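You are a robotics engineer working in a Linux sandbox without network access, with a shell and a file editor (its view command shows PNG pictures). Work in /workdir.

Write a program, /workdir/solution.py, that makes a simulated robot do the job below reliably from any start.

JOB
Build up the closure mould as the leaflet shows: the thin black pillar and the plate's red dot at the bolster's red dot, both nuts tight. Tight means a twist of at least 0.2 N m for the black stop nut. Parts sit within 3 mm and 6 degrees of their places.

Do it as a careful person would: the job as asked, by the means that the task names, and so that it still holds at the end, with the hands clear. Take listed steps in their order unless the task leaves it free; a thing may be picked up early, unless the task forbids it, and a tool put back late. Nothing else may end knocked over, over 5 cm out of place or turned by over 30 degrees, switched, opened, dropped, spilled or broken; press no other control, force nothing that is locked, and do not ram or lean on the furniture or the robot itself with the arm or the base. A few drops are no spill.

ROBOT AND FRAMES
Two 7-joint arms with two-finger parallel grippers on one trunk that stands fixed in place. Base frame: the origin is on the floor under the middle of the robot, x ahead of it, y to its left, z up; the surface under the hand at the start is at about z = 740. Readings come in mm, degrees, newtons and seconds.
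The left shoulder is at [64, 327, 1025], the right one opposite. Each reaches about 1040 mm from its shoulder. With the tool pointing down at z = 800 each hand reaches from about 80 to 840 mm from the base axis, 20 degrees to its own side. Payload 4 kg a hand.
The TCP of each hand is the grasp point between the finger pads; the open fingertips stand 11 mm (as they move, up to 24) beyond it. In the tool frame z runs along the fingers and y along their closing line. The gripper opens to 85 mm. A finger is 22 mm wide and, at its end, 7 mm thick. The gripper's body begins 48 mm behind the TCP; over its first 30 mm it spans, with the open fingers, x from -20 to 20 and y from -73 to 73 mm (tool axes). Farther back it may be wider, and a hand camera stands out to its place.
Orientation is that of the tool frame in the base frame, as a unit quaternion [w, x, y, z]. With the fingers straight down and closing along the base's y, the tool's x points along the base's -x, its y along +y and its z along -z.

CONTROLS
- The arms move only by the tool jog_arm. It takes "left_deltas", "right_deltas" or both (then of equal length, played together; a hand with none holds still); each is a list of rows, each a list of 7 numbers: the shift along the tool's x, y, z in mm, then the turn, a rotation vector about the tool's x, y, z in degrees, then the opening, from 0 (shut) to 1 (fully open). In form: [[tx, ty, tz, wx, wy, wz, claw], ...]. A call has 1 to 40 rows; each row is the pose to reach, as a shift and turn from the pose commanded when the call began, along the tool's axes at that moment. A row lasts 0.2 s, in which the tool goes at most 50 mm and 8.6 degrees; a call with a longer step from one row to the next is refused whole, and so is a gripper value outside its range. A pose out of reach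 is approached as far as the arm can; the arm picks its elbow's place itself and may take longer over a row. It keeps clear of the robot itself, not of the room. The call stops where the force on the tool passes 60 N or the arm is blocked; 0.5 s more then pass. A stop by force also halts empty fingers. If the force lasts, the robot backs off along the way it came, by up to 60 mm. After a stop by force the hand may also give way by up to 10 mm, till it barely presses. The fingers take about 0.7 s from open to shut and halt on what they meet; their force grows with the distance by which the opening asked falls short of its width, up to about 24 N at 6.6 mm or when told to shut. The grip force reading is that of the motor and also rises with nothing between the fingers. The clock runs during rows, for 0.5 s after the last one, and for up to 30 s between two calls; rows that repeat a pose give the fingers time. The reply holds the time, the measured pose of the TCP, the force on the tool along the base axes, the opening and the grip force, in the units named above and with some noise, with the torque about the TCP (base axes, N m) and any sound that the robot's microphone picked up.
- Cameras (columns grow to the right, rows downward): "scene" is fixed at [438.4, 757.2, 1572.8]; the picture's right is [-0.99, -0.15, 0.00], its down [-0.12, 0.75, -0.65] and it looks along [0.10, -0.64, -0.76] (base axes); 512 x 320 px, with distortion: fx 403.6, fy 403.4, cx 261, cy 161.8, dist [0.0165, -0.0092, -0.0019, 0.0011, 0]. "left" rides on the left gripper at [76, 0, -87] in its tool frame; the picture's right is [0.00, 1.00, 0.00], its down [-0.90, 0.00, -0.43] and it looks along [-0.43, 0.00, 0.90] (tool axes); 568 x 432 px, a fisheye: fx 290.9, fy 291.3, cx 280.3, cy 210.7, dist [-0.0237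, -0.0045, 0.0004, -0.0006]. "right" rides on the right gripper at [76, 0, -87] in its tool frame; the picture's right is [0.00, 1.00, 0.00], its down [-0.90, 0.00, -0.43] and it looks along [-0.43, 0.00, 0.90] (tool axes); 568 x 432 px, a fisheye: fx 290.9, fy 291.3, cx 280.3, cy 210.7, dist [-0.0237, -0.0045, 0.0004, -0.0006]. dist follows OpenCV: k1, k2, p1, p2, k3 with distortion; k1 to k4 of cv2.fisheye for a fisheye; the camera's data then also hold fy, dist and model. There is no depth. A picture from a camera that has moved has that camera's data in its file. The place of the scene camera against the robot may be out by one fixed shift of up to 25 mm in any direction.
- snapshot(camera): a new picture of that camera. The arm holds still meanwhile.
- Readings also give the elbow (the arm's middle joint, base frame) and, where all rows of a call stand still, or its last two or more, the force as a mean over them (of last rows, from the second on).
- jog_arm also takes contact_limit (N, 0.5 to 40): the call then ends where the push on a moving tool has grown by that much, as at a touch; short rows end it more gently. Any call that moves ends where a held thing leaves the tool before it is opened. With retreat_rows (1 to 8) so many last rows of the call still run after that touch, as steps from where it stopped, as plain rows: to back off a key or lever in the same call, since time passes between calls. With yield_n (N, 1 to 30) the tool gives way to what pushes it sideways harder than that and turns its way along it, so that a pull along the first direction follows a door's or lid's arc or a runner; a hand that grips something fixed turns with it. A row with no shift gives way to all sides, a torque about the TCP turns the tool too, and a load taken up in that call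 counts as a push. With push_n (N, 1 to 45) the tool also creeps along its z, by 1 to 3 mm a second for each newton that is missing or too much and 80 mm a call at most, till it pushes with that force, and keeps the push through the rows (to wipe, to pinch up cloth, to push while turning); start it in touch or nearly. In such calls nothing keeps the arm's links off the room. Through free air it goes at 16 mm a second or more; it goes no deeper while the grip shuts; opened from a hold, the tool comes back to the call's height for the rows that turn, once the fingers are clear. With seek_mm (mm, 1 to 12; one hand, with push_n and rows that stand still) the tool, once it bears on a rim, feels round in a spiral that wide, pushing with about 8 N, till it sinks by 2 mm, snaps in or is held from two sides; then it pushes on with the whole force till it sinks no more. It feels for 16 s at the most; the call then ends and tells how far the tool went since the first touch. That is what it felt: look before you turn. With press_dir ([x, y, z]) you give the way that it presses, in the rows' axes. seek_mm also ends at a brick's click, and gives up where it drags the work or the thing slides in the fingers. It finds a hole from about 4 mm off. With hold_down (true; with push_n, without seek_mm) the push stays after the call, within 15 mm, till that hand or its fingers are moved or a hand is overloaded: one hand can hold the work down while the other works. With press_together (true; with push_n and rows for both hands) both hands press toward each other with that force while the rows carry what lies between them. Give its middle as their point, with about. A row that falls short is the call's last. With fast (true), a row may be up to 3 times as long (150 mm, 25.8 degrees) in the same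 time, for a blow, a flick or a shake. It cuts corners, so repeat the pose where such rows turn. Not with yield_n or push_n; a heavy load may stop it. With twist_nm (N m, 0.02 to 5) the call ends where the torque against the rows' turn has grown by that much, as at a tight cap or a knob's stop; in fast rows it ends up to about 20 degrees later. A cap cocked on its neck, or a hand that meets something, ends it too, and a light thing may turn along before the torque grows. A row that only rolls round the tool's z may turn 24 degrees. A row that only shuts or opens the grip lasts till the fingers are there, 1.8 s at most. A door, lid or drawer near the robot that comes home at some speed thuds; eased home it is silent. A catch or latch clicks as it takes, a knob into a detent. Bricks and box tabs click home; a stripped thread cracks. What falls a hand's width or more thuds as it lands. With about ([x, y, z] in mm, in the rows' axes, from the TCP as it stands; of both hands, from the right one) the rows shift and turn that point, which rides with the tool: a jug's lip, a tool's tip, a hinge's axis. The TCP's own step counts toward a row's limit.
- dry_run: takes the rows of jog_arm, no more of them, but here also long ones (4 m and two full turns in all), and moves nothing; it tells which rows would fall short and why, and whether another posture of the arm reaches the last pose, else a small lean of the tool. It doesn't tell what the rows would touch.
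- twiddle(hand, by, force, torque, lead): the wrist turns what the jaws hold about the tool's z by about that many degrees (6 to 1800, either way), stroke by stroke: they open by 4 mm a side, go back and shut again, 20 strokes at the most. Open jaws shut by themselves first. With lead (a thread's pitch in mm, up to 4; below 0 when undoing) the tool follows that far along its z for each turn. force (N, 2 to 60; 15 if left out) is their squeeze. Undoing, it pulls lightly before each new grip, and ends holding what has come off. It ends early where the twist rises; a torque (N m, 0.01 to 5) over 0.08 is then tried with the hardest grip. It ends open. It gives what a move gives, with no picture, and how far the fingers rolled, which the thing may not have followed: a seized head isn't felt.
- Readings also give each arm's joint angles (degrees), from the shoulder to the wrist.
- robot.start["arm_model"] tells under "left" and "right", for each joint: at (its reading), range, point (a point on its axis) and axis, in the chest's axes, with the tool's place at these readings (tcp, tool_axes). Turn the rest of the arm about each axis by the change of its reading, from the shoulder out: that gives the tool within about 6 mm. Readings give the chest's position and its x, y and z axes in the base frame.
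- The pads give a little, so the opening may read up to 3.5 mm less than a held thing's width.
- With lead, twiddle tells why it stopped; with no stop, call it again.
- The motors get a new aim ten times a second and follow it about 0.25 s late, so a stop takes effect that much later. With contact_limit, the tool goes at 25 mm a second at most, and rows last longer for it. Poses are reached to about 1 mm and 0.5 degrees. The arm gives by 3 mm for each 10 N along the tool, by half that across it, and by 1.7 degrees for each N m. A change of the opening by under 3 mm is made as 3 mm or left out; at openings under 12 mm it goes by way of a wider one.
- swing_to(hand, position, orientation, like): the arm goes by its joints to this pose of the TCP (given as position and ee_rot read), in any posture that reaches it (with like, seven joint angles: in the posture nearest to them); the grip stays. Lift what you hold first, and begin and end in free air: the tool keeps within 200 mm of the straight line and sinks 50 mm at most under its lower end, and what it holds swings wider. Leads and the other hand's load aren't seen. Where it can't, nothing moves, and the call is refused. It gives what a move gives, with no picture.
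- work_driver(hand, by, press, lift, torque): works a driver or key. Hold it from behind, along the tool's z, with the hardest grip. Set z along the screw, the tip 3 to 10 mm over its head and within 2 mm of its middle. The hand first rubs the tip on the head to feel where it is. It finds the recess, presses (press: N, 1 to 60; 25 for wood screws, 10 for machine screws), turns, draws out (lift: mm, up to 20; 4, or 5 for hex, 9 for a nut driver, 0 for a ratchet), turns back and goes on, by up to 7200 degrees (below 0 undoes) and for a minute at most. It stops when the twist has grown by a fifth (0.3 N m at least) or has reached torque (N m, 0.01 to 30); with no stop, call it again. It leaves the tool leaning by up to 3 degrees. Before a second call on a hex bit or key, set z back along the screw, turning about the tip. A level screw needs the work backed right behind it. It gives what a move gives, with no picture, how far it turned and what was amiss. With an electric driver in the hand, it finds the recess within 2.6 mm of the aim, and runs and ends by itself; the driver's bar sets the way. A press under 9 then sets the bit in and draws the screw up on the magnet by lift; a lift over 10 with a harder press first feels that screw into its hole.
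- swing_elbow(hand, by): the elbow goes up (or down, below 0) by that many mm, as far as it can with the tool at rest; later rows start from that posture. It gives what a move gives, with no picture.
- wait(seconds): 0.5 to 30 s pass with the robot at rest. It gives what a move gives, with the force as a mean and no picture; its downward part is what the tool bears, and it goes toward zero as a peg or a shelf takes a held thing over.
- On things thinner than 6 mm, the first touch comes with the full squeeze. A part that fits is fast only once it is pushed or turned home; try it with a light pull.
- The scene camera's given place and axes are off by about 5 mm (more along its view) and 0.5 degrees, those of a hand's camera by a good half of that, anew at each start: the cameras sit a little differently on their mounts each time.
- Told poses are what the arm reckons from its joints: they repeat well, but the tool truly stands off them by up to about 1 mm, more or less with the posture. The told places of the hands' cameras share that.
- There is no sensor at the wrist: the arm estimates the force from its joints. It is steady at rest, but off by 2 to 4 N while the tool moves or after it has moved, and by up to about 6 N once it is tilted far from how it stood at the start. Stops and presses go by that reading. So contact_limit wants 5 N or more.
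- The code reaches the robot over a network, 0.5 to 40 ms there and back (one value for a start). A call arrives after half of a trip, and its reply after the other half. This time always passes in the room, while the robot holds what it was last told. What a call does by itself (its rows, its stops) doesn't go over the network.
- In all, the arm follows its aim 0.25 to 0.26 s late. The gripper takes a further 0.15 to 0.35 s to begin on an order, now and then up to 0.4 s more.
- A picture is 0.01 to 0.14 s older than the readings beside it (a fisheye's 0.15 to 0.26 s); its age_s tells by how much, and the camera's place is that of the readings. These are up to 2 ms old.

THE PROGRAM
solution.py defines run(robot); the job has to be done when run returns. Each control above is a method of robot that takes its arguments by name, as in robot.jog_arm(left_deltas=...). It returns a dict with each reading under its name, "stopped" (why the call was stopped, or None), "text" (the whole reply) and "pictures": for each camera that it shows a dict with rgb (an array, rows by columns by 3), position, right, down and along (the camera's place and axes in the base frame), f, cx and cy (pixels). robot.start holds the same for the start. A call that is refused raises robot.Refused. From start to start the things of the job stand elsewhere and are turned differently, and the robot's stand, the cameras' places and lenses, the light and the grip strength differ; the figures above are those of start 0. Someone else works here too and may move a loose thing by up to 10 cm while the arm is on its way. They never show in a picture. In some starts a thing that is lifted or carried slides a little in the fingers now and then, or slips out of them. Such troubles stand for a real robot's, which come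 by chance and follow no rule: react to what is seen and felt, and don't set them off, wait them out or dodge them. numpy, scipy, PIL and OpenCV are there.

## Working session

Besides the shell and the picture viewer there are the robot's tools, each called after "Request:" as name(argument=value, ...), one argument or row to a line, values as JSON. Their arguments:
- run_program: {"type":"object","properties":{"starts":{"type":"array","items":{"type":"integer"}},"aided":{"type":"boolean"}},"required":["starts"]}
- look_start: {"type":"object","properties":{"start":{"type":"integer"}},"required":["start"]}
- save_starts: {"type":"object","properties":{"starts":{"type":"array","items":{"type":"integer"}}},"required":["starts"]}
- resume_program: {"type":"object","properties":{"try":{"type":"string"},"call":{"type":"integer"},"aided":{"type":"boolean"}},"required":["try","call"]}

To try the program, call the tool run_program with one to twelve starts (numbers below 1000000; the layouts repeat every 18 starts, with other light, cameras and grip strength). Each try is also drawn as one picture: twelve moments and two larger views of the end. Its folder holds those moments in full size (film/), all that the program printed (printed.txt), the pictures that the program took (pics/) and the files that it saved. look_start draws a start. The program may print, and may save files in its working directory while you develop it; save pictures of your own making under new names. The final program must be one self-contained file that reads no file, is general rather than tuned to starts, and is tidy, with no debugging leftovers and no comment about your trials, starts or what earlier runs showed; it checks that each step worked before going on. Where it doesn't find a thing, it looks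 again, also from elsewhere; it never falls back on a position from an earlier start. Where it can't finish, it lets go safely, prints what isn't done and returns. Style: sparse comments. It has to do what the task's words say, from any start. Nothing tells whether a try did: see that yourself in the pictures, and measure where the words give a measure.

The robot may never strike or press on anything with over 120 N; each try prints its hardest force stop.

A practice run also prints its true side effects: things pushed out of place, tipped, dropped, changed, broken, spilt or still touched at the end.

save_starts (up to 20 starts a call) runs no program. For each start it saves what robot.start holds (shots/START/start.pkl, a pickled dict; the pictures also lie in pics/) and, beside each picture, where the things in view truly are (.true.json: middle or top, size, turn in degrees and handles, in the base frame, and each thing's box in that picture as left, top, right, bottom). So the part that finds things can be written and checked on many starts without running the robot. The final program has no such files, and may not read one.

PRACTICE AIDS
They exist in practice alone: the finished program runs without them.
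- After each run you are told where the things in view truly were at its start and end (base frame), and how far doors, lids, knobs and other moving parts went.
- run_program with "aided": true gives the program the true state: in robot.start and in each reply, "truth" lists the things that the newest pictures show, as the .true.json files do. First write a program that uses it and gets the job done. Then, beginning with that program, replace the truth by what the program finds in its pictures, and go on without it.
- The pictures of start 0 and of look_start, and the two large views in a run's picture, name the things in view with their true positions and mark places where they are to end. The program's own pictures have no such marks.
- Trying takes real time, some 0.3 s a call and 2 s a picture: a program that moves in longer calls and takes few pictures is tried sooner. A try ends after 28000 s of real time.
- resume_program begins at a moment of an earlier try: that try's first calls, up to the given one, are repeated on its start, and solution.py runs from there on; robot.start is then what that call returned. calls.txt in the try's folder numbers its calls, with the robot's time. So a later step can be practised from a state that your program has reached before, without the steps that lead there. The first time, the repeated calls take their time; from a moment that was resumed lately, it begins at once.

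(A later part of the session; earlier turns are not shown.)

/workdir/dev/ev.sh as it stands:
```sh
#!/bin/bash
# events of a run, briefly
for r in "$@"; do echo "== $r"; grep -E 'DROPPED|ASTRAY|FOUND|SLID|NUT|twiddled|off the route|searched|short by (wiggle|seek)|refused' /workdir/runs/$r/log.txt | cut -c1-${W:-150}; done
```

Request:
run_program(
  starts=[18,19,20,21],
  aided=true,
)

```text
start 18: the program ran to its end; ended at 1222 s after 407 calls; force stops 0; side effects: none; picture: runs/013_start18/film.png
truly, at the start (base frame, mm): thin black pillar middle [724.0, 302.0, 787.0], turned -77.0 degrees; die spring middle [546.0, -18.0, 752.0], turned -125.0 degrees; guide pillar middle [736.0, 252.0, 787.0], turned -77.0 degrees; die spring middle [680.0, -107.0, 752.0], turned -93.0 degrees; guide pillar middle [700.0, 404.0, 787.0], turned -77.0 degrees; die spring middle [541.0, -182.0, 752.0], turned -7.0 degrees; guide pillar middle [712.0, 353.0, 787.0], turned -77.0 degrees; die spring middle [502.0, -135.0, 752.0], turned 88.0 degrees; mould core middle [517.0, 424.0, 776.0], turned -164.0 degrees; stripper ring middle [470.0, -52.0, 748.0], turned -132.0 degrees; mould core middle [493.0, 120.0, 776.0], turned 88.0 degrees; stripper ring middle [583.0, -104.0, 748.0], turned 17.0 degrees; mould core middle [631.0, 244.0, 776.0], turned -170.0 degrees; stripper ring middle [606.0, -168.0, 748.0], turned -112.0 degrees; mould core middle [730.0, 37.0, 776.0], turned -62.0 degrees; stripper ring middle [603.0, -359.0, 748.0], turned 4.0 degrees
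truly, at the end (base frame, mm): thin black pillar middle [594.0, 146.0, 808.0], turned -92.0 degrees; die spring middle [686.0, 146.0, 804.0], turned -81.0 degrees; guide pillar middle [594.0, -6.0, 808.0], turned -107.0 degrees; die spring middle [595.0, -6.0, 804.0], turned -63.0 degrees; guide pillar middle [686.0, 146.0, 808.0], turned -107.0 degrees; die spring middle [687.0, -6.0, 804.0], turned -7.0 degrees; guide pillar middle [686.0, -6.0, 808.0], turned -107.0 degrees; die spring middle [595.0, 145.0, 804.0], turned 88.0 degrees; mould core middle [667.0, 37.0, 812.0], turned 180.0 degrees; stripper ring middle [613.0, 103.0, 827.0], turned -102.0 degrees; mould core middle [667.0, 103.0, 812.0], turned 91.0 degrees; stripper ring middle [668.0, 103.0, 827.0], turned 77.0 degrees; mould core middle [613.0, 103.0, 812.0], turned -180.0 degrees; stripper ring middle [668.0, 37.0, 827.0], turned -97.0 degrees; mould core middle [613.0, 37.0, 812.0], turned -90.0 degrees; stripper ring middle [614.0, 37.0, 827.0], turned 34.0 degrees
Looking again: no plate is at hand.
The mould is built up and both nuts are tight.

start 19: the program ran to its end; ended at 1159 s after 540 calls; force stops 0; side effects: none; picture: runs/013_start19/film.png
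truly, at the start (base frame, mm): thin black pillar middle [744.0, 259.0, 787.0], turned -78.0 degrees; die spring middle [572.0, -420.0, 752.0], turned 5.0 degrees; guide pillar middle [755.0, 209.0, 787.0], turned -78.0 degrees; die spring middle [581.0, -261.0, 752.0], turned -122.0 degrees; guide pillar middle [721.0, 361.0, 787.0], turned -78.0 degrees; die spring middle [684.0, -514.0, 752.0], turned 136.0 degrees; guide pillar middle [733.0, 310.0, 787.0], turned -78.0 degrees; die spring middle [537.0, -187.0, 752.0], turned -108.0 degrees; mould core middle [526.0, 301.0, 776.0], turned 89.0 degrees; stripper ring middle [511.0, -113.0, 748.0], turned -79.0 degrees; mould core middle [596.0, 161.0, 776.0], turned -14.0 degrees; stripper ring middle [501.0, -394.0, 748.0], turned 124.0 degrees; mould core middle [544.0, 130.0, 776.0], turned -92.0 degrees; stripper ring middle [735.0, -92.0, 748.0], turned 127.0 degrees; mould core middle [531.0, 9.0, 776.0], turned 120.0 degrees; stripper ring middle [584.0, -364.0, 748.0], turned -84.0 degrees
truly, at the end (base frame, mm): thin black pillar middle [594.0, 46.0, 809.0], turned -107.0 degrees; die spring middle [595.0, -106.0, 804.0], turned 35.0 degrees; guide pillar middle [686.0, -106.0, 808.0], turned -123.0 degrees; die spring middle [687.0, -106.0, 804.0], turned 177.0 degrees; guide pillar middle [594.0, -106.0, 808.0], turned -108.0 degrees; guide pillar middle [686.0, 46.0, 809.0], turned -107.0 degrees; die spring middle [595.0, 46.0, 804.0], turned -168.0 degrees; mould core middle [667.0, 3.0, 812.0], turned 0.0 degrees; stripper ring middle [668.0, -63.0, 827.0], turned -124.0 degrees; mould core middle [613.0, -63.0, 812.0], turned 0.0 degrees; stripper ring middle [667.0, 3.0, 827.0], turned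 79.0 degrees; mould core middle [613.0, 3.0, 812.0], turned -90.0 degrees; stripper ring middle [735.0, -92.0, 748.0], turned 127.0 degrees; mould core middle [667.0, -63.0, 812.0], turned 91.0 degrees; stripper ring middle [614.0, 3.0, 827.0], turned -98.0 degrees; stripper plate middle [641.0, -30.0, 838.0], turned -90.0 degrees
Looking again: there is no way to take the ring to its place.
Looking again: there is no way to take the ring to its place.
Looking again: there is no way to take the ring to its place.
Looking again: there is no way to take the ring to its place.
Looking again: there is no way to take the ring to its place.
Looking again: no ring is at hand.
Looking again: there is no way to take the ring to its place.
Looking again: there is no way to take the ring to its place.
Looking again: there is no way to take the ring to its place.
Stopped: a ring cannot be brought into its place. Not built in: 1 ring, 2 nut.

start 20: the program ran to its end; ended at 1168 s after 403 calls; force stops 0; side effects: none; picture: runs/013_start20/film.png
truly, at the start (base frame, mm): thin black pillar middle [736.0, 275.0, 787.0], turned -82.0 degrees; die spring middle [552.0, -23.0, 752.0], turned 164.0 degrees; guide pillar middle [743.0, 224.0, 787.0], turned -82.0 degrees; die spring middle [595.0, -187.0, 752.0], turned -49.0 degrees; guide pillar middle [722.0, 378.0, 787.0], turned -82.0 degrees; die spring middle [969.0, -234.0, 752.0], turned -19.0 degrees; guide pillar middle [729.0, 327.0, 787.0], turned -82.0 degrees; die spring middle [675.0, -466.0, 752.0], turned -11.0 degrees; mould core middle [573.0, 441.0, 776.0], turned 17.0 degrees; stripper ring middle [623.0, -320.0, 748.0], turned 129.0 degrees; mould core middle [635.0, 163.0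, 776.0], turned -142.0 degrees; stripper ring middle [618.0, -402.0, 748.0], turned 49.0 degrees; mould core middle [804.0, 53.0, 776.0], turned 165.0 degrees; stripper ring middle [643.0, -252.0, 748.0], turned -127.0 degrees; mould core middle [604.0, 20.0, 776.0], turned 40.0 degrees; stripper ring middle [578.0, -240.0, 748.0], turned -92.0 degrees
truly, at the end (base frame, mm): thin black pillar middle [644.0, 46.0, 808.0], turned -112.0 degrees; die spring middle [644.0, 45.0, 804.0], turned 149.0 degrees; guide pillar middle [736.0, -106.0, 808.0], turned -67.0 degrees; guide pillar middle [644.0, -106.0, 808.0], turned -112.0 degrees; die spring middle [645.0, -106.0, 804.0], turned -79.0 degrees; guide pillar middle [736.0, 46.0, 809.0], turned -112.0 degrees; die spring middle [737.0, -105.0, 804.0], turned 34.0 degrees; mould core middle [663.0, 3.0, 812.0], turned -90.0 degrees; stripper ring middle [718.0, 3.0, 827.0], turned 99.0 degrees; mould core middle [635.0, 158.0, 776.0], turned -136.0 degrees; stripper ring middle [718.0, -62.0, 827.0], turned 94.0 degrees; mould core middle [663.0, -63.0, 812.0], turned 180.0 degrees; stripper ring middle [664.0, 3.0, 827.0], turned 158.0 degrees; mould core middle [717.0, 3.0, 812.0], turned 0.0 degrees; stripper ring middle [663.0, -63.0, 827.0], turned -78.0 degrees; stripper plate middle [691.0, -30.0, 838.0], turned -90.0 degrees
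Looking again: the core slipped out of the fingers.
Looking again: the fingers did not close on the plate.
The mould is built up and both nuts are tight.

start 21: the program ran to its end; ended at 4656 s after 1093 calls; force stops 1, the hardest at 63 N; side effects: none; picture: runs/013_start21/film.png
truly, at the start (base frame, mm): thin black pillar middle [654.0, -363.0, 787.0], turned -123.0 degrees; die spring middle [373.0, -449.0, 752.0], turned 162.0 degrees; guide pillar middle [626.0, -407.0, 787.0], turned -123.0 degrees; die spring middle [163.0, -867.0, 752.0], turned 165.0 degrees; guide pillar middle [711.0, -276.0, 787.0], turned -123.0 degrees; die spring middle [173.0, -683.0, 752.0], turned -56.0 degrees; guide pillar middle [682.0, -319.0, 787.0], turned -123.0 degrees; die spring middle [238.0, -632.0, 752.0], turned 100.0 degrees; mould core middle [660.0, -518.0, 776.0], turned 52.0 degrees; stripper ring middle [293.0, -478.0, 748.0], turned -13.0 degrees; mould core middle [588.0, -577.0, 776.0], turned 170.0 degrees; stripper ring middle [108.0, -666.0, 748.0], turned -164.0 degrees; mould core middle [469.0, -377.0, 776.0], turned -80.0 degrees; stripper ring middle [136.0, -738.0, 748.0], turned -34.0 degrees; mould core middle [690.0, -90.0, 776.0], turned 33.0 degrees; stripper ring middle [312.0, -581.0, 748.0], turned 100.0 degrees
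truly, at the end (base frame, mm): thin black pillar middle [488.0, -423.0, 808.0], turned -138.0 degrees; die spring middle [381.0, -530.0, 804.0], turned -138.0 degrees; guide pillar middle [446.0, -595.0, 808.0], turned -135.0 degrees; die spring middle [488.0, -423.0, 804.0], turned -130.0 degrees; guide pillar middle [381.0, -530.0, 808.0], turned -153.0 degrees; die spring middle [446.0, -596.0, 804.0], turned -42.0 degrees; guide pillar middle [553.0, -488.0, 808.0], turned -138.0 degrees; die spring middle [554.0, -488.0, 804.0], turned 145.0 degrees; mould core middle [472.0, -467.0, 812.0], turned 45.0 degrees; stripper ring middle [425.0, -513.0, 827.0], turned 17.0 degrees; mould core middle [425.0, -513.0, 812.0], turned -135.0 degrees; stripper ring middle [462.0, -552.0, 827.0], turned -164.0 degrees; mould core middle [510.0, -505.0, 812.0], turned -45.0 degrees; stripper ring middle [471.0, -467.0, 827.0], turned -20.0 degrees; mould core middle [463.0, -551.0, 812.0], turned -45.0 degrees; stripper ring middle [510.0, -505.0, 827.0], turned 85.0 degrees
Looking again: the core slipped out of the fingers.
Looking again: the core is not where it was.
Looking again: the core is not where it was.
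Looking again: the core slipped out of the fingers.
Looking again: the core slipped out of the fingers.
Looking again: the core slipped out of the fingers.
Looking again: the spring slipped out of the fingers.
Looking again: the nut did not come tight.
Looking again: the nut did not come tight.
Looking again: the nut did not come tight.
Looking again: the nut did not come tight.
Looking again: the nut did not come tight.
Looking again: the nut did not come tight.
Looking again: the nut did not come tight.
Looking again: the nut did not come tight.
Looking again: the nut did not come tight.
Looking again: the nut did not come tight.
Looking again: the nut did not come tight.
Looking again: the nut did not come tight.
Looking again: the nut did not come tight.
Looking again: the nut did not come tight.
Looking again: the nut did not come tight.
Looking again: the nut did not come tight.
Looking again: the nut did not come tight.
Looking again: the nut did not come tight.
Looking again: the nut did not come tight.
Looking again: the nut did not come tight.
Looking again: the nut did not come tight.
Looking again: the nut did not come tight.
Looking again: the nut did not come tight.
Looking again: the nut slipped out of the fingers.
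Looking again: the nut did not come tight.
Looking again: the nut did not come tight.
Looking again: the nut slipped out of the fingers.
Looking again: the nut slipped out of the fingers.
Looking again: the nut slipped out of the fingers.
Stopped: a nut cannot be brought into its place. Not built in: 1 nut.
```

```bash
cd /workdir/dev; W=200 ./ev.sh 013_start18 013_start19 013_start20; W=220 ./ev.sh 013_start21 | head -60
```

```text
== 013_start18
[240 530s] ASTRAY no plate is at hand
[366 853s]   twiddled [640.2 150.6 872.9] 41.4 None [ -0.2  54.4 -40.1  63.6  33.4  71.9 158.5]
[367 913s]   twiddled [640.4 150.4 870.9] 42.2 None [ -1.1  55.  -41.4  63.6  33.9  71.9 158.4]
[368 965s]   twiddled [640.1 150.5 868.2] 41.4 the twist at the wrist rose to the torque asked for [14.3 48.9 -5.2 64.5  3.7 66.2 16.2]
[402 1102s]   twiddled [640.   -9.9 872.7] 41.4 None [  38.9   59.7   30.7   44.3  -26.    81.4 -167.9]
[403 1175s]   twiddled [640.5 -10.1 868.9] 41.4 None [  37.2   59.5   26.5   44.4  -23.2   80.5 -159.3]
[404 1214s]   twiddled [639.3 -10.  867.6] 41.4 the twist at the wrist rose to the torque asked for [ 28.8  58.5   0.3  43.9  -0.6  78.3 -27.1]
== 013_start19
[83 191s]   short by wiggle 0.08
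[99 225s]   short by wiggle -0.08
[241 497s]   searched ring [-0.06 -1.52  0.04] 0.99 0.39
[266 542s] ASTRAY there is no way to take the ring to its place
[274 560s]   FOUND ring [735.91 -91.8  748.11] 0.0 true err [0.9 0.2 0.1]
[274 560s] ASTRAY there is no way to take the ring to its place
[282 580s]   FOUND ring [740.22 -91.26 758.46] 131.72 true err [ 5.2  0.7 10.5]
[282 580s] ASTRAY there is no way to take the ring to its place
[298 613s]   FOUND ring [740.34 -93.85 757.95] 135.56 true err [ 5.3 -1.9 10. ]
[298 613s] ASTRAY there is no way to take the ring to its place
[344 711s]   FOUND ring [731.28 -87.33 757.21] 135.53 true err [-3.7  4.7  9.2]
[344 711s] ASTRAY there is no way to take the ring to its place
[420 868s] ASTRAY no ring is at hand
[429 888s]   FOUND ring [736.46 -88.51 753.6 ] 142.3 true err [1.5 3.5 5.6]
[429 888s] ASTRAY there is no way to take the ring to its place
[438 915s]   FOUND ring [735.96 -91.36 748.07] 0.0 true err [1.  0.6 0.1]
[438 915s] ASTRAY there is no way to take the ring to its place
[446 934s]   FOUND ring [734.94 -92.53 760.38] 170.21 true err [-0.1 -0.5 12.4]
[446 934s] ASTRAY there is no way to take the ring to its place
== 013_start20
[44 114s] DROPPED core [634.44 160.38 907.1 ]
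[45 116s] ASTRAY the core slipped out of the fingers
[100 225s]   short by wiggle 0.34
[245 504s] ASTRAY the fingers did not close on the plate
[284 572s]   searched ring [-0.45 -1.32  0.  ] 0.99 0.42
[352 772s]   twiddled [690.2  50.5 874.8] 41.5 None [ 18.7  63.7 -20.   33.6  17.6  83.6 150.8]
[353 831s]   twiddled [689.7  50.3 872.2] 41.5 None [ 17.9  64.5 -24.1  33.2  21.4  84.2 159.8]
[354 895s]   twiddled [690.2  50.2 870.6] 41.5 the twist at the wrist rose to the torque asked for [ 24.9  62.9   4.7  33.7  -4.4  83.1 -23.9]
[398 1049s]   twiddled [ 690.4 -109.9  872.1] 41.5 None [  28.    60.2   29.2   42.7  -25.9   81.9 -163.2]
[399 1109s]   twiddled [ 690.3 -109.8  869.1] 41.5 None [  27.8   59.5   27.    44.5  -23.8   79.6 -154. ]
[400 1161s]   twiddled [ 690.  -110.2  868. ] 41.5 the twist at the wrist rose to the torque asked for [17.5 58.8 -4.8 43.5  4.  77.7  5.4]
== 013_start21
[44 128s] DROPPED core [ 658.19 -518.6   822.39]
[45 130s] ASTRAY the core slipped out of the fingers
[55 145s] ASTRAY the core is not where it was
[73 184s] ASTRAY the core is not where it was
[89 222s]   FOUND core [ 659.21 -518.29  775.79] 0.0 true err [-0.8  0.7 -0.2]
[110 266s] DROPPED core [ 550.48 -543.89  852.03]
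[111 268s] ASTRAY the core slipped out of the fingers
[119 282s]   FOUND core [ 637.1  -590.57  752.66] 93.0 true err [-0.9 -1.6 -0.3]
[121 296s]   searched core [-1.42  0.68 -0.13] 0.81 0.44
[140 329s] DROPPED core [688.78 -90.65 917.1 ]
[141 331s] ASTRAY the core slipped out of the fingers
[149 344s]   FOUND core [689.05 -90.37 776.16] 0.0 true err [ 0.1 -1.4  0.2]
[157 364s] DROPPED core [687.65 -90.62 845.42]
[158 366s] ASTRAY the core slipped out of the fingers
[166 380s]   FOUND core [688.28 -90.27 776.23] 0.0 true err [ 0.3 -1.3  0.2]
[250 549s]   in hand pillar [ 0.1 -0.4  0. ] [-0.  0.] 0.4  [ -0.1  -0.4 -10.6] [-0.1  0. ] 0.56 * [ 0.7 -0.4  2.4] [-1.4  0. ] 0.43  SLID true err [-0.4  0.   7.1]
[252 550s]   in hand pillar [-1.4  0.2 -1. ] [-0.1  0. ] 0.49  [ 0.1  0.1 -4.6] [-0.  0.] 0.75 * [ 0.6  0.1 -5.1] [-0.2  0. ] 0.83  SLID true err [-0.9 -0.3  2.6]
[281 600s] DROPPED spring [ 214.77 -793.89  882.77]
[282 601s] ASTRAY the spring slipped out of the fingers
[290 616s]   FOUND spring [ 213.61 -898.21  751.55] 0.0 true err [-1.4  1.8 -0.4]
[366 769s]   in hand ring [-0.8 -0.5 -0.9] [0.2 0. ] 0.62  [ 0.2 -0.4 -2.5] [0. 0.] 0.76 * [ 0.2 -0.4 -2.6] [0.1 0. ] 0.75  SLID true err [-1.6  1.1  0.5]
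[445 975s]   twiddled [ 522.5 -452.4  875.7] 42.0 None [  20.3   43.5   58.6   96.3  -40.4   63.6 -175.5]
[446 1047s]   twiddled [ 522.9 -452.6  875.3] 42.0 None [  20.9   44.4   59.8   95.9  -40.9   64.5 -175.3]
[447 1115s]   twiddled [ 522.5 -452.6  876.7] 42.8 None [  4.6  35.3  29.7  94.7 -19.   55.7 -77.2]
[448 1116s] ASTRAY the nut did not come tight
[467 1192s]   twiddled [ 522.3 -451.8  863.7] 42.0 it turns too hard, or the strokes slip, at about 0.25 N m [  7.3  37.1  34.7  96.3 -24.7  54.5 -48.4]
[468 1194s] ASTRAY the nut did not come tight
[489 1266s]   twiddled [ 522.6 -453.2  863.1] 42.0 it turns too hard, or the strokes slip, at about 0.29 N m [  5.9  36.9  32.8  96.2 -23.5  54.1 -21.7]
[490 1268s] ASTRAY the nut did not come tight
[511 1342s]   twiddled [ 522.4 -453.1  866.7] 41.6 it turns too hard, or the strokes slip, at about 0.28 N m [  9.9  38.3  40.1  96.  -29.   56.8 -44.6]
[512 1343s] ASTRAY the nut did not come tight
[533 1448s]   twiddled [ 523.3 -452.3  865.3] 41.6 it turns too hard, or the strokes slip, at about 0.27 N m [  18.    43.    54.6   96.8  -39.4   61.1 -115.8]
[534 1450s] ASTRAY the nut did not come tight
[555 1568s]   twiddled [ 523.5 -453.1  867.1] 41.6 None [  20.3   45.4   60.    96.3  -42.9   64.4 -172.3]
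[556 1607s]   twiddled [ 522.6 -453.1  867.2] 42.0 it turns too hard, or the strokes slip, at about 0.31 N m [ -3.1  34.3  17.9  95.6 -12.1  52.  -37.4]
[557 1609s] ASTRAY the nut did not come tight
[578 1681s]   twiddled [ 522.3 -452.4  864.5] 41.6 it turns too hard, or the strokes slip, at about 0.30 N m [  4.6  36.4  30.9  95.9 -22.4  54.3 -36.6]
[579 1682s] ASTRAY the nut did not come tight
[599 1785s]   twiddled [ 522.1 -452.4  866.9] 41.6 None [  21.8   46.9   63.3   96.8  -45.5   65.9 -171.3]
[600 1844s]   twiddled [ 521.7 -452.   867.8] 42.0 None [  20.7   44.7   59.8   97.4  -42.8   63.1 -172.7]
[601 1888s]   twiddled [ 522.2 -452.9  867.1] 42.0 it turns too hard, or the strokes slip, at about 0.28 N m [  3.6  35.5  28.7  96.3 -20.1  53.1 -72. ]
[602 1890s] ASTRAY the nut did not come tight
[623 1992s]   twiddled [ 522.7 -452.2  866.3] 41.6 None [  20.6   45.3   60.1   96.8  -43.1   63.9 -172.1]
[624 2033s]   twiddled [ 522.5 -452.   866.9] 42.0 it turns too hard, or the strokes slip, at about 0.23 N m [  3.4  35.6  28.1  95.9 -19.5  53.5 -68.8]
[625 2035s] ASTRAY the nut did not come tight
[646 2110s]   twiddled [ 522.3 -451.9  864.7] 41.6 it turns too hard, or the strokes slip, at about 0.28 N m [  7.9  37.3  35.9  96.4 -25.7  54.8 -50.5]
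[647 2111s] ASTRAY the nut did not come tight
[667 2182s]   twiddled [ 522.3 -452.9  863.5] 42.0 it turns too hard, or the strokes slip, at about 0.30 N m [  6.4  36.7  33.2  96.5 -23.5  53.7 -28.5]
[668 2184s] ASTRAY the nut did not come tight
[689 2289s]   twiddled [ 523.7 -453.3  865.1] 41.6 None [  20.7   45.7   60.5   96.8  -43.6   64.1 -172.2]
[690 2356s]   twiddled [ 522.4 -452.9  866.5] 42.0 it turns too hard, or the strokes slip, at about 0.24 N m [ -3.1  34.4  18.   95.6 -12.4  52.  -37.5]
[691 2357s] ASTRAY the nut did not come tight
[712 2478s]   twiddled [ 522.5 -452.4  867.4] 42.0 None [  4.8  36.   31.2  96.2 -22.6  54.1 -72.9]
[713 2548s]   twiddled [ 522.4 -453.   867.3] 42.0 it turns too hard, or the strokes slip, at about 0.23 N m [ -3.3  34.4  18.4  95.6 -13.5  52.4 -38.9]
[714 2550s] ASTRAY the nut did not come tight
[733 2648s]   twiddled [ 522.  -453.5  865.1] 42.0 None [  5.7  36.6  32.8  96.1 -23.7  54.4 -72.7]
[734 2677s]   twiddled [ 522.3 -453.   866.4] 41.6 the twist at the wrist rose to the torque asked for [ -4.2  34.4  16.9  95.6 -12.4  52.  -27.1]
[765 2801s]   twiddled [ 409.6 -565.8  875.5] 42.0 None [   9.    41.6   68.1  107.9  -44.3   61.7 -173. ]
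[766 2874s]   twiddled [ 409.7 -565.5  875.6] 42.0 None [   9.8   42.5   69.4  107.7  -44.7   62.5 -173. ]
```

View /workdir/runs/013_start20/film.png

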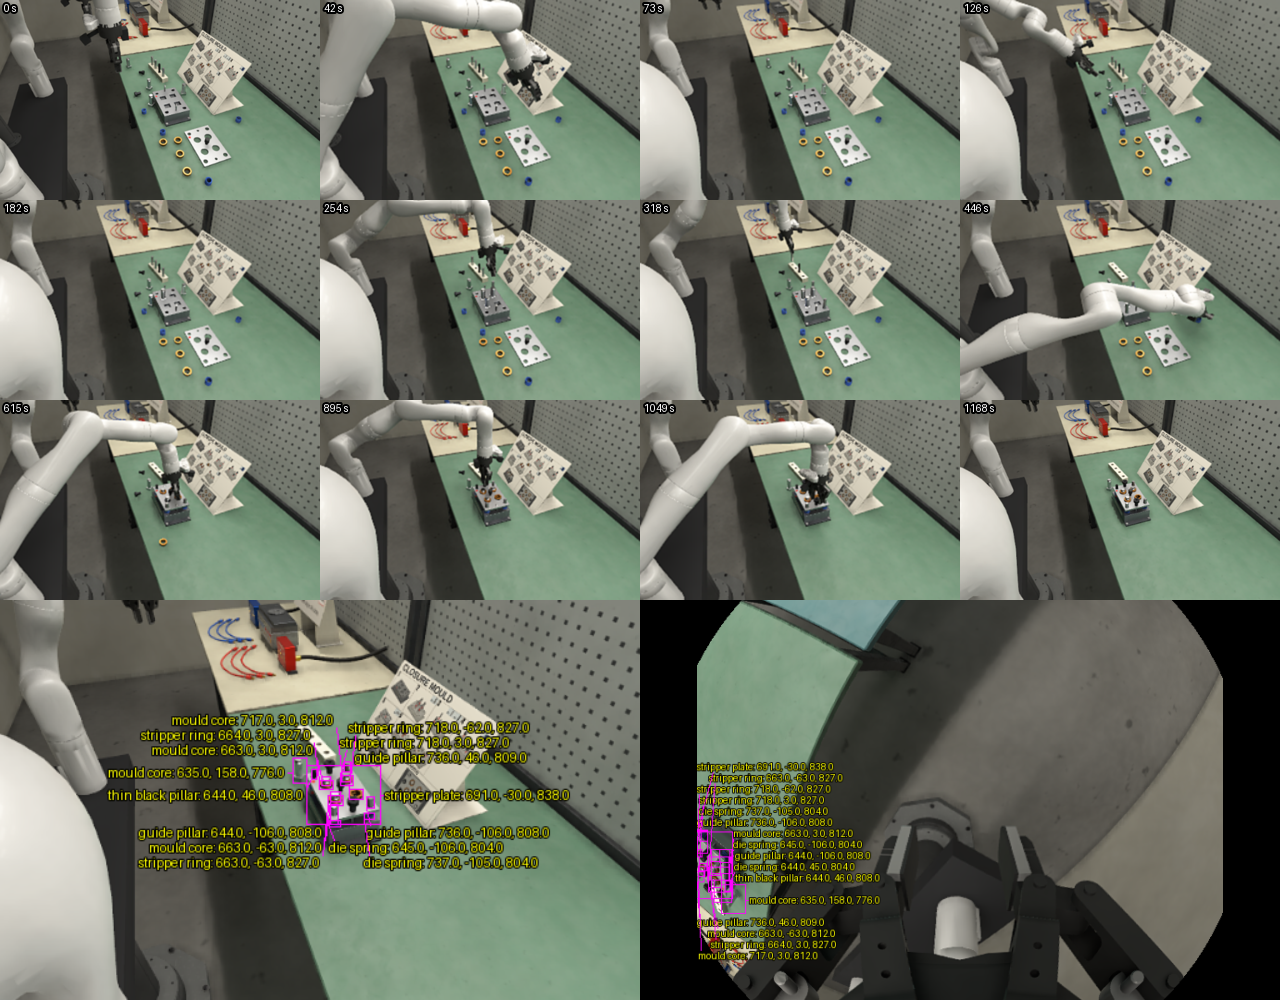

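```bash
cd /workdir/runs; grep -v '    mv' 013_start20/log.txt | sed -n 1,70p | cut -c1-260
```

```text
[2 17s]   route [  0.     0.     0.91 254.96]
[4 21s]   route [  0.     0.     0.2  254.41]
[6 24s]   route [  0.     0.     0.   254.16]
[8 26s]   route [  0.     0.     0.53 254.36]
[10 29s]   route [  0.    70.     1.06 254.89]
[11 34s]   route [  0.     0.     0.8  266.48]
[13 36s]   route [  0.     0.     0.65 254.96]
[15 39s]   route [  0.     0.     0.   254.91]
[17 42s]   route [  0.     0.     0.65 254.31]
[19 45s]   route [  0.     0.     0.64 254.79]
[21 47s]   route [  0.     0.     0.46 254.96]
[23 50s]   route [ 0.    0.    0.47 97.08]
[25 59s]   route [ 0.    0.    0.   84.65]
[27 63s]   route [ 0.    0.    0.   84.59]
[29 67s] calibrated right bolster [-0.47  0.07 -3.62  0.13 -0.03  0.02] [689.48 -30.28 739.99] -90.18 0.81
[29 67s]   route [  0.     0.     0.93 103.56]
[30 73s]   route [  0.     0.     1.   100.06]
[32 78s]   route [ 0.    0.    0.46 83.98]
[34 82s]   route [ 0.    0.    0.48 83.97]
[36 86s] calibrated left bolster [ 1.73  1.19  1.51 -0.21 -0.04 -0.09] [689.76 -30.35 739.97] -90.03 0.83
[36 86s] leaflet [866.65  53.92 739.31] -86.64 0.47
[36 86s]   slot 0.02 0.76
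[36 86s]   slot 0.91 0.63
[36 86s]   slot 0.02 0.69
[36 86s]   slot 0.0 0.8
[36 86s]   found spring 0.92/0.70(595,-186) 0.88/0.68(969,-234) 0.83/0.68(552,-23) 0.90/0.57(676,-466)
[36 86s]   found ring 0.91/0.78(578,-240) 0.60/0.74(643,-252) 0.59/0.70(619,-403) 0.60/0.69(624,-320)
[36 86s]   found core 0.78/0.82(804,53) 0.77/0.80(635,163) 0.76/0.75(573,441) 0.68/0.70(604,20) 0.47/0.20(887,-129) 0.42/0.26(881,-103) 0.46/0.18(921,-150)
[36 86s]   found nut 0.78/0.87(634,333) 0.75/0.82(556,126) 0.61/0.30(620,-83) 0.64/0.24(617,-7) 0.56/0.25(620,-105) 0.60/0.09(617,-38)
[36 86s] MOVE core left [634.7  162.56 776.44] tilt 0.0 to [662.78   2.66 775.97] 0.0 cost 0.7 final True swing None pick 9.71 [  0. -12.  -0.] put -30.03 [  0. -12.  -0.]
[36 86s]   route [ 0.    0.    0.13 72.14]
[38 105s]   seen core [-0.51 -0.24 -0.04] 0.86 true err [-0.8 -0.7  0.4]
[42 112s]   route [80.    0.    0.   38.62]
[44 114s]   text wait 
[44 114s] DROPPED core [634.44 160.38 907.1 ]
[45 116s] ASTRAY the core slipped out of the fingers
[45 116s]   route [  0.     0.     0.08 232.24]
[47 120s]   route [  0.     0.     0.56 231.65]
[49 123s]   route [  0.     0.     0.69 199.6 ]
[51 126s]   route [ 80.    70.     1.09 279.23]
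[53 130s]   review pillar 0.83 thin pillar 0.70 pillar 0.77 core 0.67 nut 0.83 nut 0.83
[53 130s]   seat core [-33. -27.  36.] -4.1:0.15 -1.4:0.13 3.9:0.20 True true err [ 58.9 -17.3  36.2]
[53 130s]   seat core [-33.  27.  36.] -0.7:0.12 4.5:0.26 4.8:0.27 True true err [-87.1 -50.3  36.2]
[53 130s]   seat core [33. 27. 36.] -0.1:0.31 0.3:0.34 1.0:0.32 True true err [112.9 -83.3  36.2]
[53 130s] BUILT core [33. 27. 36.]
[53 130s]   slot 0.01 0.81
[53 130s]   slot 0.64 0.67
[53 130s]   slot 0.0 0.72
[53 130s]   slot 0.0 0.8
[53 130s] MOVE core left [573.05 440.8  775.98] tilt 0.0 to [662.78   2.66 775.97] 0.0 cost 0.79 final True swing None pick 61.68 [ -0. -12.  -0.] put -45.03 [ -0. -12.  -0.]
[53 130s]   route [ 80.    70.     0.99 211.97]
[55 137s]   seen core [-0.85 -0.56 -0.03] 0.85 true err [-0.8 -0.8 -0.1]
[59 145s]   route [80.    0.    0.   37.55]
[61 150s]   in hand core [-0.6  0.9 -0.1] [-0.1 -0.9] 0.6 * [-0.1  0.8 -1.5] [ 0.1 -1.1] 0.49  [-0.7  0.9  0.4] [-0.4 -1.3] 0.62   true err [-1.1  0.4 -0. ]
[61 150s]   mould [-0.01  0.12  0.23] 0.01 0.76
[63 153s]   short by straight -1.25
[66 157s]   seat core [-33. -27.  36.] 2.1:0.51 4.4:0.68 6.3:0.64 True true err [-0.4  0.6 -0.1]
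[66 157s]   route [ 0.    0.    0.   53.44]
[68 160s]   route [  0.     0.     0.73 199.6 ]
[70 163s]   route [  0.     0.     0.73 199.6 ]
[72 165s]   route [  0.   150.     1.09 199.66]
[73 171s]   route [  0.     0.     0.91 134.21]
[75 176s]   seat core [-33. -27.  36.] 2.0:0.70 2.1:0.73 2.3:0.72 True true err [0.2 0.7 0.6]
[75 176s] BUILT core [-33. -27.  36.]
[75 176s] MOVE core left [604.08  19.82 776.47] tilt 0.0 to [716.78   2.63 775.97] 0.0 cost 1.51 final True swing None pick -4.05 [ -0. -12.   0.] put -45.03 [  0. -12.   0.]
[75 176s]   route [  0.     0.     0.93 136.24]
[76 182s]   route [ 0.   70.    0.92 88.37]
[78 187s]   seen core [-0.11 -0.24 -0.  ] 0.85 true err [-0.  -0.4  0.5]
[82 195s]   route [80.    0.    0.65 22.58]
[84 198s]   in hand core [0.1 0.9 0.1] [-0.  -0.1] 0.71 * [0.1 0.9 0. ] [ 0. -0.] 0.68  [0.  0.9 0.4] [-0.2 -0.4] 0.76   true err [-0.5 -0.2  0.4]
```

```bash
cd /workdir/runs; awk '/^\[42[5-9] |^\[4[3-6][0-9] /' 013_start21/log.txt | cut -c1-330; echo; awk '/^\[3[56][0-9] /' 013_start18/log.txt | cut -c1-330
```

```text
[425 875s]     mv r 15 {'contact_limit': 5} to [ 636.1 -517.3  770.4] err [ 0.3 -0.3  5.7] [-0.2  0.   0.1] F [ 2.2  1.4 -1.5] w 28.0 q [  21   76   40   58   13   70 -114] stopped in row 14 (right hand): the force on the tool changed by as much as was asked; the commanded pose now lies on the row's line, as far along as the too
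[425 875s]   set down [ 0.35 -0.32 -1.25]
[426 876s]     mv r 2  to [ 636.4 -517.6  776.1] err [-0.9  0.8  0.1] [-0.1 -0.1 -0.2] F [ 2.8  2.6 -1.5] w 35.2 q [  21   76   40   58   13   70 -114] 
[427 878s]     mv r 6  to [ 636.1 -517.4  831.1] err [ 0.2  0.3 -0. ] [-0.  -0.1 -0.2] F [ 2.8  2.9 -2.7] w 35.2 q [  21   71   41   59   14   73 -111] 
[427 878s] MOVE nut right [ 632.51 -531.91  756.85] tilt 0.0 to [ 523.48 -451.49  826.73] 0.0 cost 0.0 final True swing None pick -15.16 [0. 0. 0.] put -15.16 [0. 0. 0.]
[427 878s]   route [25.    0.    0.51 24.57]
[428 883s]     mv r 19  to [ 632.5 -531.9  848.7] err [-0.4 -0.1  0.1] [ 0.   0.2 -0. ] F [ 0.7  1.6 -1. ] w 57.2 q [-26  52 -14  65  12  66  -3] 
[429 883s]   seen nut [-0.51 -0.15 -0.05] 0.81 true err 
[430 884s]     mv r 5  to [ 632.  -532.1  818.7] err [-0.3  0.4 -0.2] [ 0.   0.2 -0. ] F [-0.3  1.4  1.2] w 47.2 q [-27  54 -15  66  14  62  -4] 
[431 886s]     mv r 8 {'contact_limit': 9} to [ 632.  -532.1  783.7] err [ 0.5 -0.   0.4] [-0.  -0.2 -0. ] F [-0.3  1.6 -0.9] w 47.2 q [-26  56 -15  68  14  57  -5] 
[432 888s]     mv r 2  to [ 632.2 -532.1  783.8] err [0.3 0.1 0.2] [-0.  -0.2 -0. ] F [-0.4  1.7 -0.6] w 28.0 q [-26  56 -15  68  14  57  -5] 
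[433 890s]     mv r 6  to [ 632.3 -532.   833.9] err [ 0.1 -0.3  0. ] [-0.  -0.2 -0. ] F [-0.1  0.4 -2.2] w 28.0 q [-27  52 -15  66  13  63  -4] 
[433 890s]   route [120.     0.     0.    73.85]
[434 893s]     mv r 14  to [ 522.8 -452.5  903.8] err [ 0.4 -0.2  0.2] [-0.1  0.  -0.1] F [-1.1  1.6 -1.4] w 28.0 q [-26  32 -18  92  11  57 -10] 
[435 893s]   in hand nut [ 0.6 -0.5  0.2] [ 0. -0.] 0.8 * [ 0.3 -0.5  0.5] [-0.1  0. ] 0.7  [ 0.9 -0.5 -0.1] [ 0.5 -0. ] 0.89   true err 
[435 893s]   mould [-1.35 -0.8   0.47] -0.12 0.59
[436 894s]     mv r 3  to [ 523.2 -453.2  885.1] err [-0.3  0.3  0. ] [-0.   0.1 -0.2] F [-0.7  1.3 -1.3] w 28.0 q [-26  34 -17  94  12  54 -11] 
[437 896s]     mv r 8 {'contact_limit': 6} to [ 522.7 -452.6  872.3] err [-0.4 -0.4  5.4] [-0.1  0.1 -0.3] F [-0.4  1.8 -0.2] w 28.0 q [-26  34 -17  94  12  53 -11] stopped in row 7 (right hand): the force on the tool changed by as much as was asked; the commanded pose now lies on the row's line, as far along as the tool got
[437 896s]   short by 6.44
[438 900s]     mv r 17 {'push_n': 5, 'twist_nm': 0.5} to [ 522.3 -453.   877.7] err [-0.5  0.  -0.5] [0.3 0.  0.2] F [-3.9  0.7  4.3] w 28.0 q [  -1   34   22   95  -15   54 -123] 
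[438 900s]   stroke [-0.5  0.  -0.5] [-3.9  0.7  4.3] None
[439 903s]     mv r 8  to [ 521.8 -453.   884.7] err [ 0.1  0.  -7.4] [-0.2  0.3 -0.1] F [-1.  -0.2 -9.4] w 28.0 q [  -1   34   22   95  -15   54 -124] 
[439 903s]   pull 0.1 [-1.  -0.2 -9.4]
[440 904s]     mv r 2  to [ 521.9 -453.   872.8] err [0.  0.  4.5] [ 0.1 -0.1 -0. ] F [-2.9  0.2 -2.1] w 28.0 q [  -1   34   22   95  -15   54 -123] 
[441 905s]     mv r 2  to [ 521.9 -453.   877.3] err [ 1.   0.9 -0.2] [-0.1 -0.4 -0. ] F [-0.8  1.2 -0.1] w 41.2 q [  -1   34   22   95  -15   54 -124] 
[442 909s]     mv r 20  to [ 523.1 -452.9  877.1] err [0.9 0.4 0.4] [ 0.2 -0.   0.2] F [-0.5  1.3 -1.5] w 41.2 q [-24  34 -14  94  10  53  -9] 
[443 910s]     mv r 2  to [ 523.1 -452.9  877.1] err [1.  0.5 0.6] [ 0.2 -0.1  0.2] F [-0.5  1.3 -1.4] w 41.2 q [-24  34 -14  94  10  53  -9] 
[444 911s]     mv r 2  to [ 523.1 -452.9  877.1] err [ 0.4 -0.8 -0.5] [ 0.2 -0.   0.2] F [-0.1  1.3 -1.7] w 41.2 q [-24  34 -14  94  10  53  -9] 
[445 975s]   text twiddle fingers rolled: 930.0 | strokes: 6
[445 975s]   twiddled [ 522.5 -452.4  875.7] 42.0 None [  20.3   43.5   58.6   96.3  -40.4   63.6 -175.5]
[446 1047s]   text twiddle fingers rolled: 900.0 | strokes: 6
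[446 1047s]   twiddled [ 522.9 -452.6  875.3] 42.0 None [  20.9   44.4   59.8   95.9  -40.9   64.5 -175.3]
[447 1115s]   text twiddle fingers rolled: 423.0 | strokes: 7
[447 1115s]   twiddled [ 522.5 -452.6  876.7] 42.8 None [  4.6  35.3  29.7  94.7 -19.   55.7 -77.2]
[448 1116s]     mv r 6  to [ 522.5 -452.6  931.7] err [-0.2  0.2  0.1] [-0.  0. -0.] F [-0.1  1.4 -1.1] w 42.8 q [  6  31  31  90 -16  64 -79] 
[448 1116s] ASTRAY the nut did not come tight
[448 1116s]   route [ 0.    0.    0.   79.98]
[449 1119s]     mv r 8  to [ 516.9 -510.8  983. ] err [-0.8 -0.7 -0.8] [ 0.2  0.  -0.4] F [ 0.5  1.6 -1.4] w 85.2 q [ -5  29  26  83 -13  72 -52] 
[450 1119s]   route [  0.    0.    0.  111.7]
[451 1123s]     mv r 15  to [ 582.8 -444.9  983. ] err [-0.2 -0.   0. ] [ 0.   0.1 -0. ] F [-0.9  1.2 -0.8] w 85.2 q [-9 34  6 72 -4 75 10] 
[452 1123s]   route [  0.     0.     0.58 199.6 ]
[453 1126s]     mv r 12  to [ 521.9 -314.9  954.5] err [ 0.2 -0.2 -0.5] [ 0.1  0.2 -0.2] F [ 0.8  1.7 -1.3] w 85.2 q [ 70  29  61 118  20  28 -77] 
[454 1126s]   route [  0.     0.     0.48 115.51]
[455 1130s]     mv r 16  to [ 420.7 -405.4  969.1] err [ 0.5 -0.3  0.1] [ 0.  -0.2 -0. ] F [ 0.1  1.5 -0.4] w 85.2 q [ 43  27  66 104 -14  68 -98] 
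[456 1130s]   review
[456 1130s]   seat nut [-80.    0.   86.7] -1.1:0.65 -0.5:0.65 True true err 
[456 1130s]   slot 0.01 0.11
[456 1130s]   slot 0.0 0.11
[456 1130s]   slot 0.0 0.12
[456 1130s]   slot 0.0 0.11
[456 1130s] MOVE nut right [ 522.53 -452.14  843.45] tilt 0.11 to [ 523.48 -451.49  826.73] 0.0 cost 0.0 final True swing None pick -15.4 [-0.1  -0.04  0.  ] put -15.16 [0. 0. 0.]
[456 1130s]   route [ 0.    0.    0.5  69.37]
[457 1138s]     mv r 19  to [ 522.5 -452.   935.3] err [ 0.1 -0.4 -0.2] [-0.2  0.2 -0.1] F [-0.9  1.3 -0.4] w 58.4 q [  4  30  28  90 -15  63  13] 
[458 1138s]   seen nut [-0.16  0.09 -0.07] 0.82 true err 
[459 1139s]     mv r 4  to [ 522.4 -452.1  905.3] err [-0.6  0.2  0.3] [ 0.1 -0.2 -0.1] F [-0.8  1.2 -0.2] w 47.2 q [  3  32  27  94 -17  58  14] 
[460 1141s]     mv r 9 {'contact_limit': 9} to [ 522.4 -452.1  870.3] err [ 0.  -0.2 -0.7] [ 0.1 -0.  -0.1] F [-0.8  2.   0.6] w 47.2 q [  2  35  26  96 -18  53  16] 
[461 1143s]     mv r 2  to [ 522.4 -452.1  870.1] err [-0.1 -0.7 -0.2] [-0.   0.  -0.2] F [-1.5 -0.7  0.4] w 28.0 q [  2  35  26  96 -18  53  15] 
[462 1150s]     mv r 17 {'push_n': 5, 'twist_nm': 0.5} to [ 522.4 -452.3  870. ] err [ 1.1 -0.1 -8.9] [0.1 0.  0.1] F [0.5 0.5 4.2] w 27.6 q [ 19  45  58  97 -43  63 -99] 
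[462 1150s]   stroke [ 1.14 -0.07 -8.92] [0.5 0.5 4.2] None
[463 1152s]     mv r 8  to [ 523.5 -452.4  868.6] err [ 0.   0.  -7.4] [ 0.   0.  -0.1] F [ 4.6 -0.9 -3.4] w 27.6 q [  20   45   58   97  -43   63 -100] 
[463 1152s]   pull 0.1 [ 4.6 -0.9 -3.4]
[464 1153s]     mv r 2  to [ 523.5 -452.4  856.7] err [0.  0.  4.5] [ 0.  -0.1 -0. ] F [ 2.9 -0.3  0.1] w 27.6 q [  20   45   58   97  -43   63 -100] 
[465 1154s]     mv r 2  to [ 523.5 -452.4  861.2] err [-1.   0.6  1. ] [0. 0. 0.] F [-0.3  1.8 -0.4] w 41.6 q [  20   45   58   97  -42   63 -100] 
[466 1159s]     mv r 20  to [ 523.6 -452.3  862.2] err [-0.7  0.3  0.6] [-0.2  0.1 -0.1] F [-0.6  1.8 -0.2] w 41.6 q [  0  35  22  96 -16  52  13] 
[467 1192s]   text twiddle fingers rolled: 210.0 | strokes: 4 | stopped: it turns too hard, or the strokes slip, at about 0.25 N m
[467 1192s]   twiddled [ 522.3 -451.8  863.7] 42.0 it turns too hard, or the strokes slip, at about 0.25 N m [  7.3  37.1  34.7  96.3 -24.7  54.5 -48.4]
[468 1194s]     mv r 6  to [ 522.3 -451.8  918.7] err [ 0.  -0.8  0.1] [ 0. -0.  0.] F [-0.3  0.6 -2.4] w 42.0 q [  9  33  37  92 -21  62 -51] 
[468 1194s] ASTRAY the nut did not come tight
[468 1194s]   route [ 0.    0.    0.   57.92]
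[469 1196s]     mv r 7  to [ 516.9 -510.8  983. ] err [-0.8  0.1 -0.4] [-0.1  0.1 -0.4] F [-0.7  1.5 -1.7] w 85.2 q [  2  30  38  83 -19  73 -47] 

[350 757s]     mv l 6  to [517.9 -63.9 830.3] err [-0.4  0.6  0.3] [-0.  0. -0.] F [-0.7  1.8 -1.5] w 35.9 q [  75   80   54   40   -3   92 -109] 
[350 757s] MOVE nut left [525.9  -50.68 756.85] tilt 0.0 to [640.03 149.44 826.66] 0.0 cost 0.0 final True swing None pick -30.05 [0. 0. 0.] put -15.05 [ 0.  0. -0.]
[350 757s]   route [ 0.    0.    0.51 25.58]
[351 762s]     mv l 19  to [525.9 -50.7 848.7] err [-0.1  1.  -0.2] [-0.2 -0.2 -0.1] F [ 0.   1.5 -0.7] w 58.1 q [40 49  2 68 -2 63 -8] 
[352 762s]   seen nut [-0.97  0.48 -0.1 ] 0.77 true err 
[353 764s]     mv l 4  to [524.9 -50.2 818.7] err [-0.1  0.3 -0.4] [-0.2 -0.2 -0.1] F [ 1.2  0.8 -0.2] w 48.1 q [40 51  2 69 -2 59 -8] 
[354 766s]     mv l 8 {'contact_limit': 9} to [524.9 -50.2 783.6] err [0.1 0.3 0.3] [-0.2 -0.2 -0.1] F [0.7 0.9 0.2] w 48.1 q [40 54  2 71 -2 55 -8] 
[355 767s]     mv l 2  to [525.  -50.1 783.7] err [0.  0.2 0.3] [-0.1 -0.1 -0.1] F [0.8 0.6 0.6] w 28.1 q [40 54  2 71 -2 55 -8] 
[356 769s]     mv l 6  to [525.  -50.  833.8] err [-0.1  0.   0.6] [-0.1 -0.1 -0. ] F [ 1.3  1.7 -1.9] w 28.1 q [40 50  2 68 -2 61 -8] 
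[356 769s]   route [120.     0.     0.    55.15]
[357 773s]     mv l 17  to [640.  149.5 903.8] err [ 0.8 -0.2 -0.4] [ 0.3 -0.1 -0. ] F [ 0.4  1.  -1. ] w 28.1 q [20 47  7 61 -5 72  1] 
[358 773s]   in hand nut [0.6 0.9 0.1] [-0. -0.] 0.69 * [0.3 1.  0.3] [-0.1 -0. ] 0.65  [ 0.8  0.9 -0.2] [0.3 0. ] 0.71   true err 
[358 773s]   mould [-0.16 -0.28  1.12] 0.0 0.51
[359 774s]     mv l 3  to [640.6 149.9 885.8] err [ 0.1 -0.5 -0.3] [ 0.2 -0.1 -0. ] F [ 0.4  1.  -0.7] w 28.1 q [20 48  6 63 -5 69  1] 
[360 776s]     mv l 8 {'contact_limit': 6} to [639.8 149.2 872.9] err [-0.1  0.8  4.6] [ 0.3 -0.1 -0. ] F [1.  0.4 1.3] w 28.1 q [20 48  6 64 -5 68  1] stopped in row 8 (left hand): the force on the tool changed by as much as was asked; the commanded pose now lies on the row's line, as far along as the tool got
[360 776s]   short by 5.63
[361 780s]     mv l 17 {'push_n': 5, 'twist_nm': 0.5} to [639.7 150.  877.5] err [ 0.9  0.4 -0.4] [-0.1 -0.2 -0.1] F [1.4 0.9 3.2] w 28.1 q [  5  51 -26  63  22  70 121] 
[361 780s]   stroke [ 0.9  0.4 -0.4] [1.4 0.9 3.2] None
[362 783s]     mv l 8  to [640.6 150.4 884.6] err [ 0.   0.  -7.5] [ 0. -0. -0.] F [ 5.2 -0.4 -6.5] w 28.1 q [  5  51 -26  63  22  70 121] 
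[362 783s]   pull 0.0 [ 5.2 -0.4 -6.5]
[363 784s]     mv l 2  to [640.6 150.4 872.6] err [0.  0.  4.5] [ 0. -0. -0.] F [ 3.5  0.4 -0.7] w 28.1 q [  5  51 -26  63  22  70 121] 
[364 785s]     mv l 2  to [640.6 150.4 877.1] err [-0.5 -0.1 -1.1] [0. 0. 0.] F [ 1.5  0.5 -0.1] w 42.2 q [  5  51 -26  64  22  69 121] 
[365 789s]     mv l 20  to [641.2 151.6 876. ] err [-0.2 -0.4 -0.2] [0.2 0.4 0.2] F [ 1.   1.6 -1.2] w 42.2 q [19 49  5 63 -4 68  0] 
[366 853s]   text twiddle fingers rolled: 900.0 | strokes: 6
[366 853s]   twiddled [640.2 150.6 872.9] 41.4 None [ -0.2  54.4 -40.1  63.6  33.4  71.9 158.5]
[367 913s]   text twiddle fingers rolled: 720.0 | strokes: 5
[367 913s]   twiddled [640.4 150.4 870.9] 42.2 None [ -1.1  55.  -41.4  63.6  33.9  71.9 158.4]
[368 965s]   text twiddle fingers rolled: 410.0 | strokes: 5 | stopped: the twist at the wrist rose to the torque asked for
[368 965s]   twiddled [640.1 150.5 868.2] 41.4 the twist at the wrist rose to the torque asked for [14.3 48.9 -5.2 64.5  3.7 66.2 16.2]
[369 967s]     mv l 6  to [640.1 150.5 923.2] err [ 0.   0.4 -0.3] [ 0.  0. -0.] F [0.9 1.  0. ] w 41.4 q [14 46 -5 60  4 74 16] 
```

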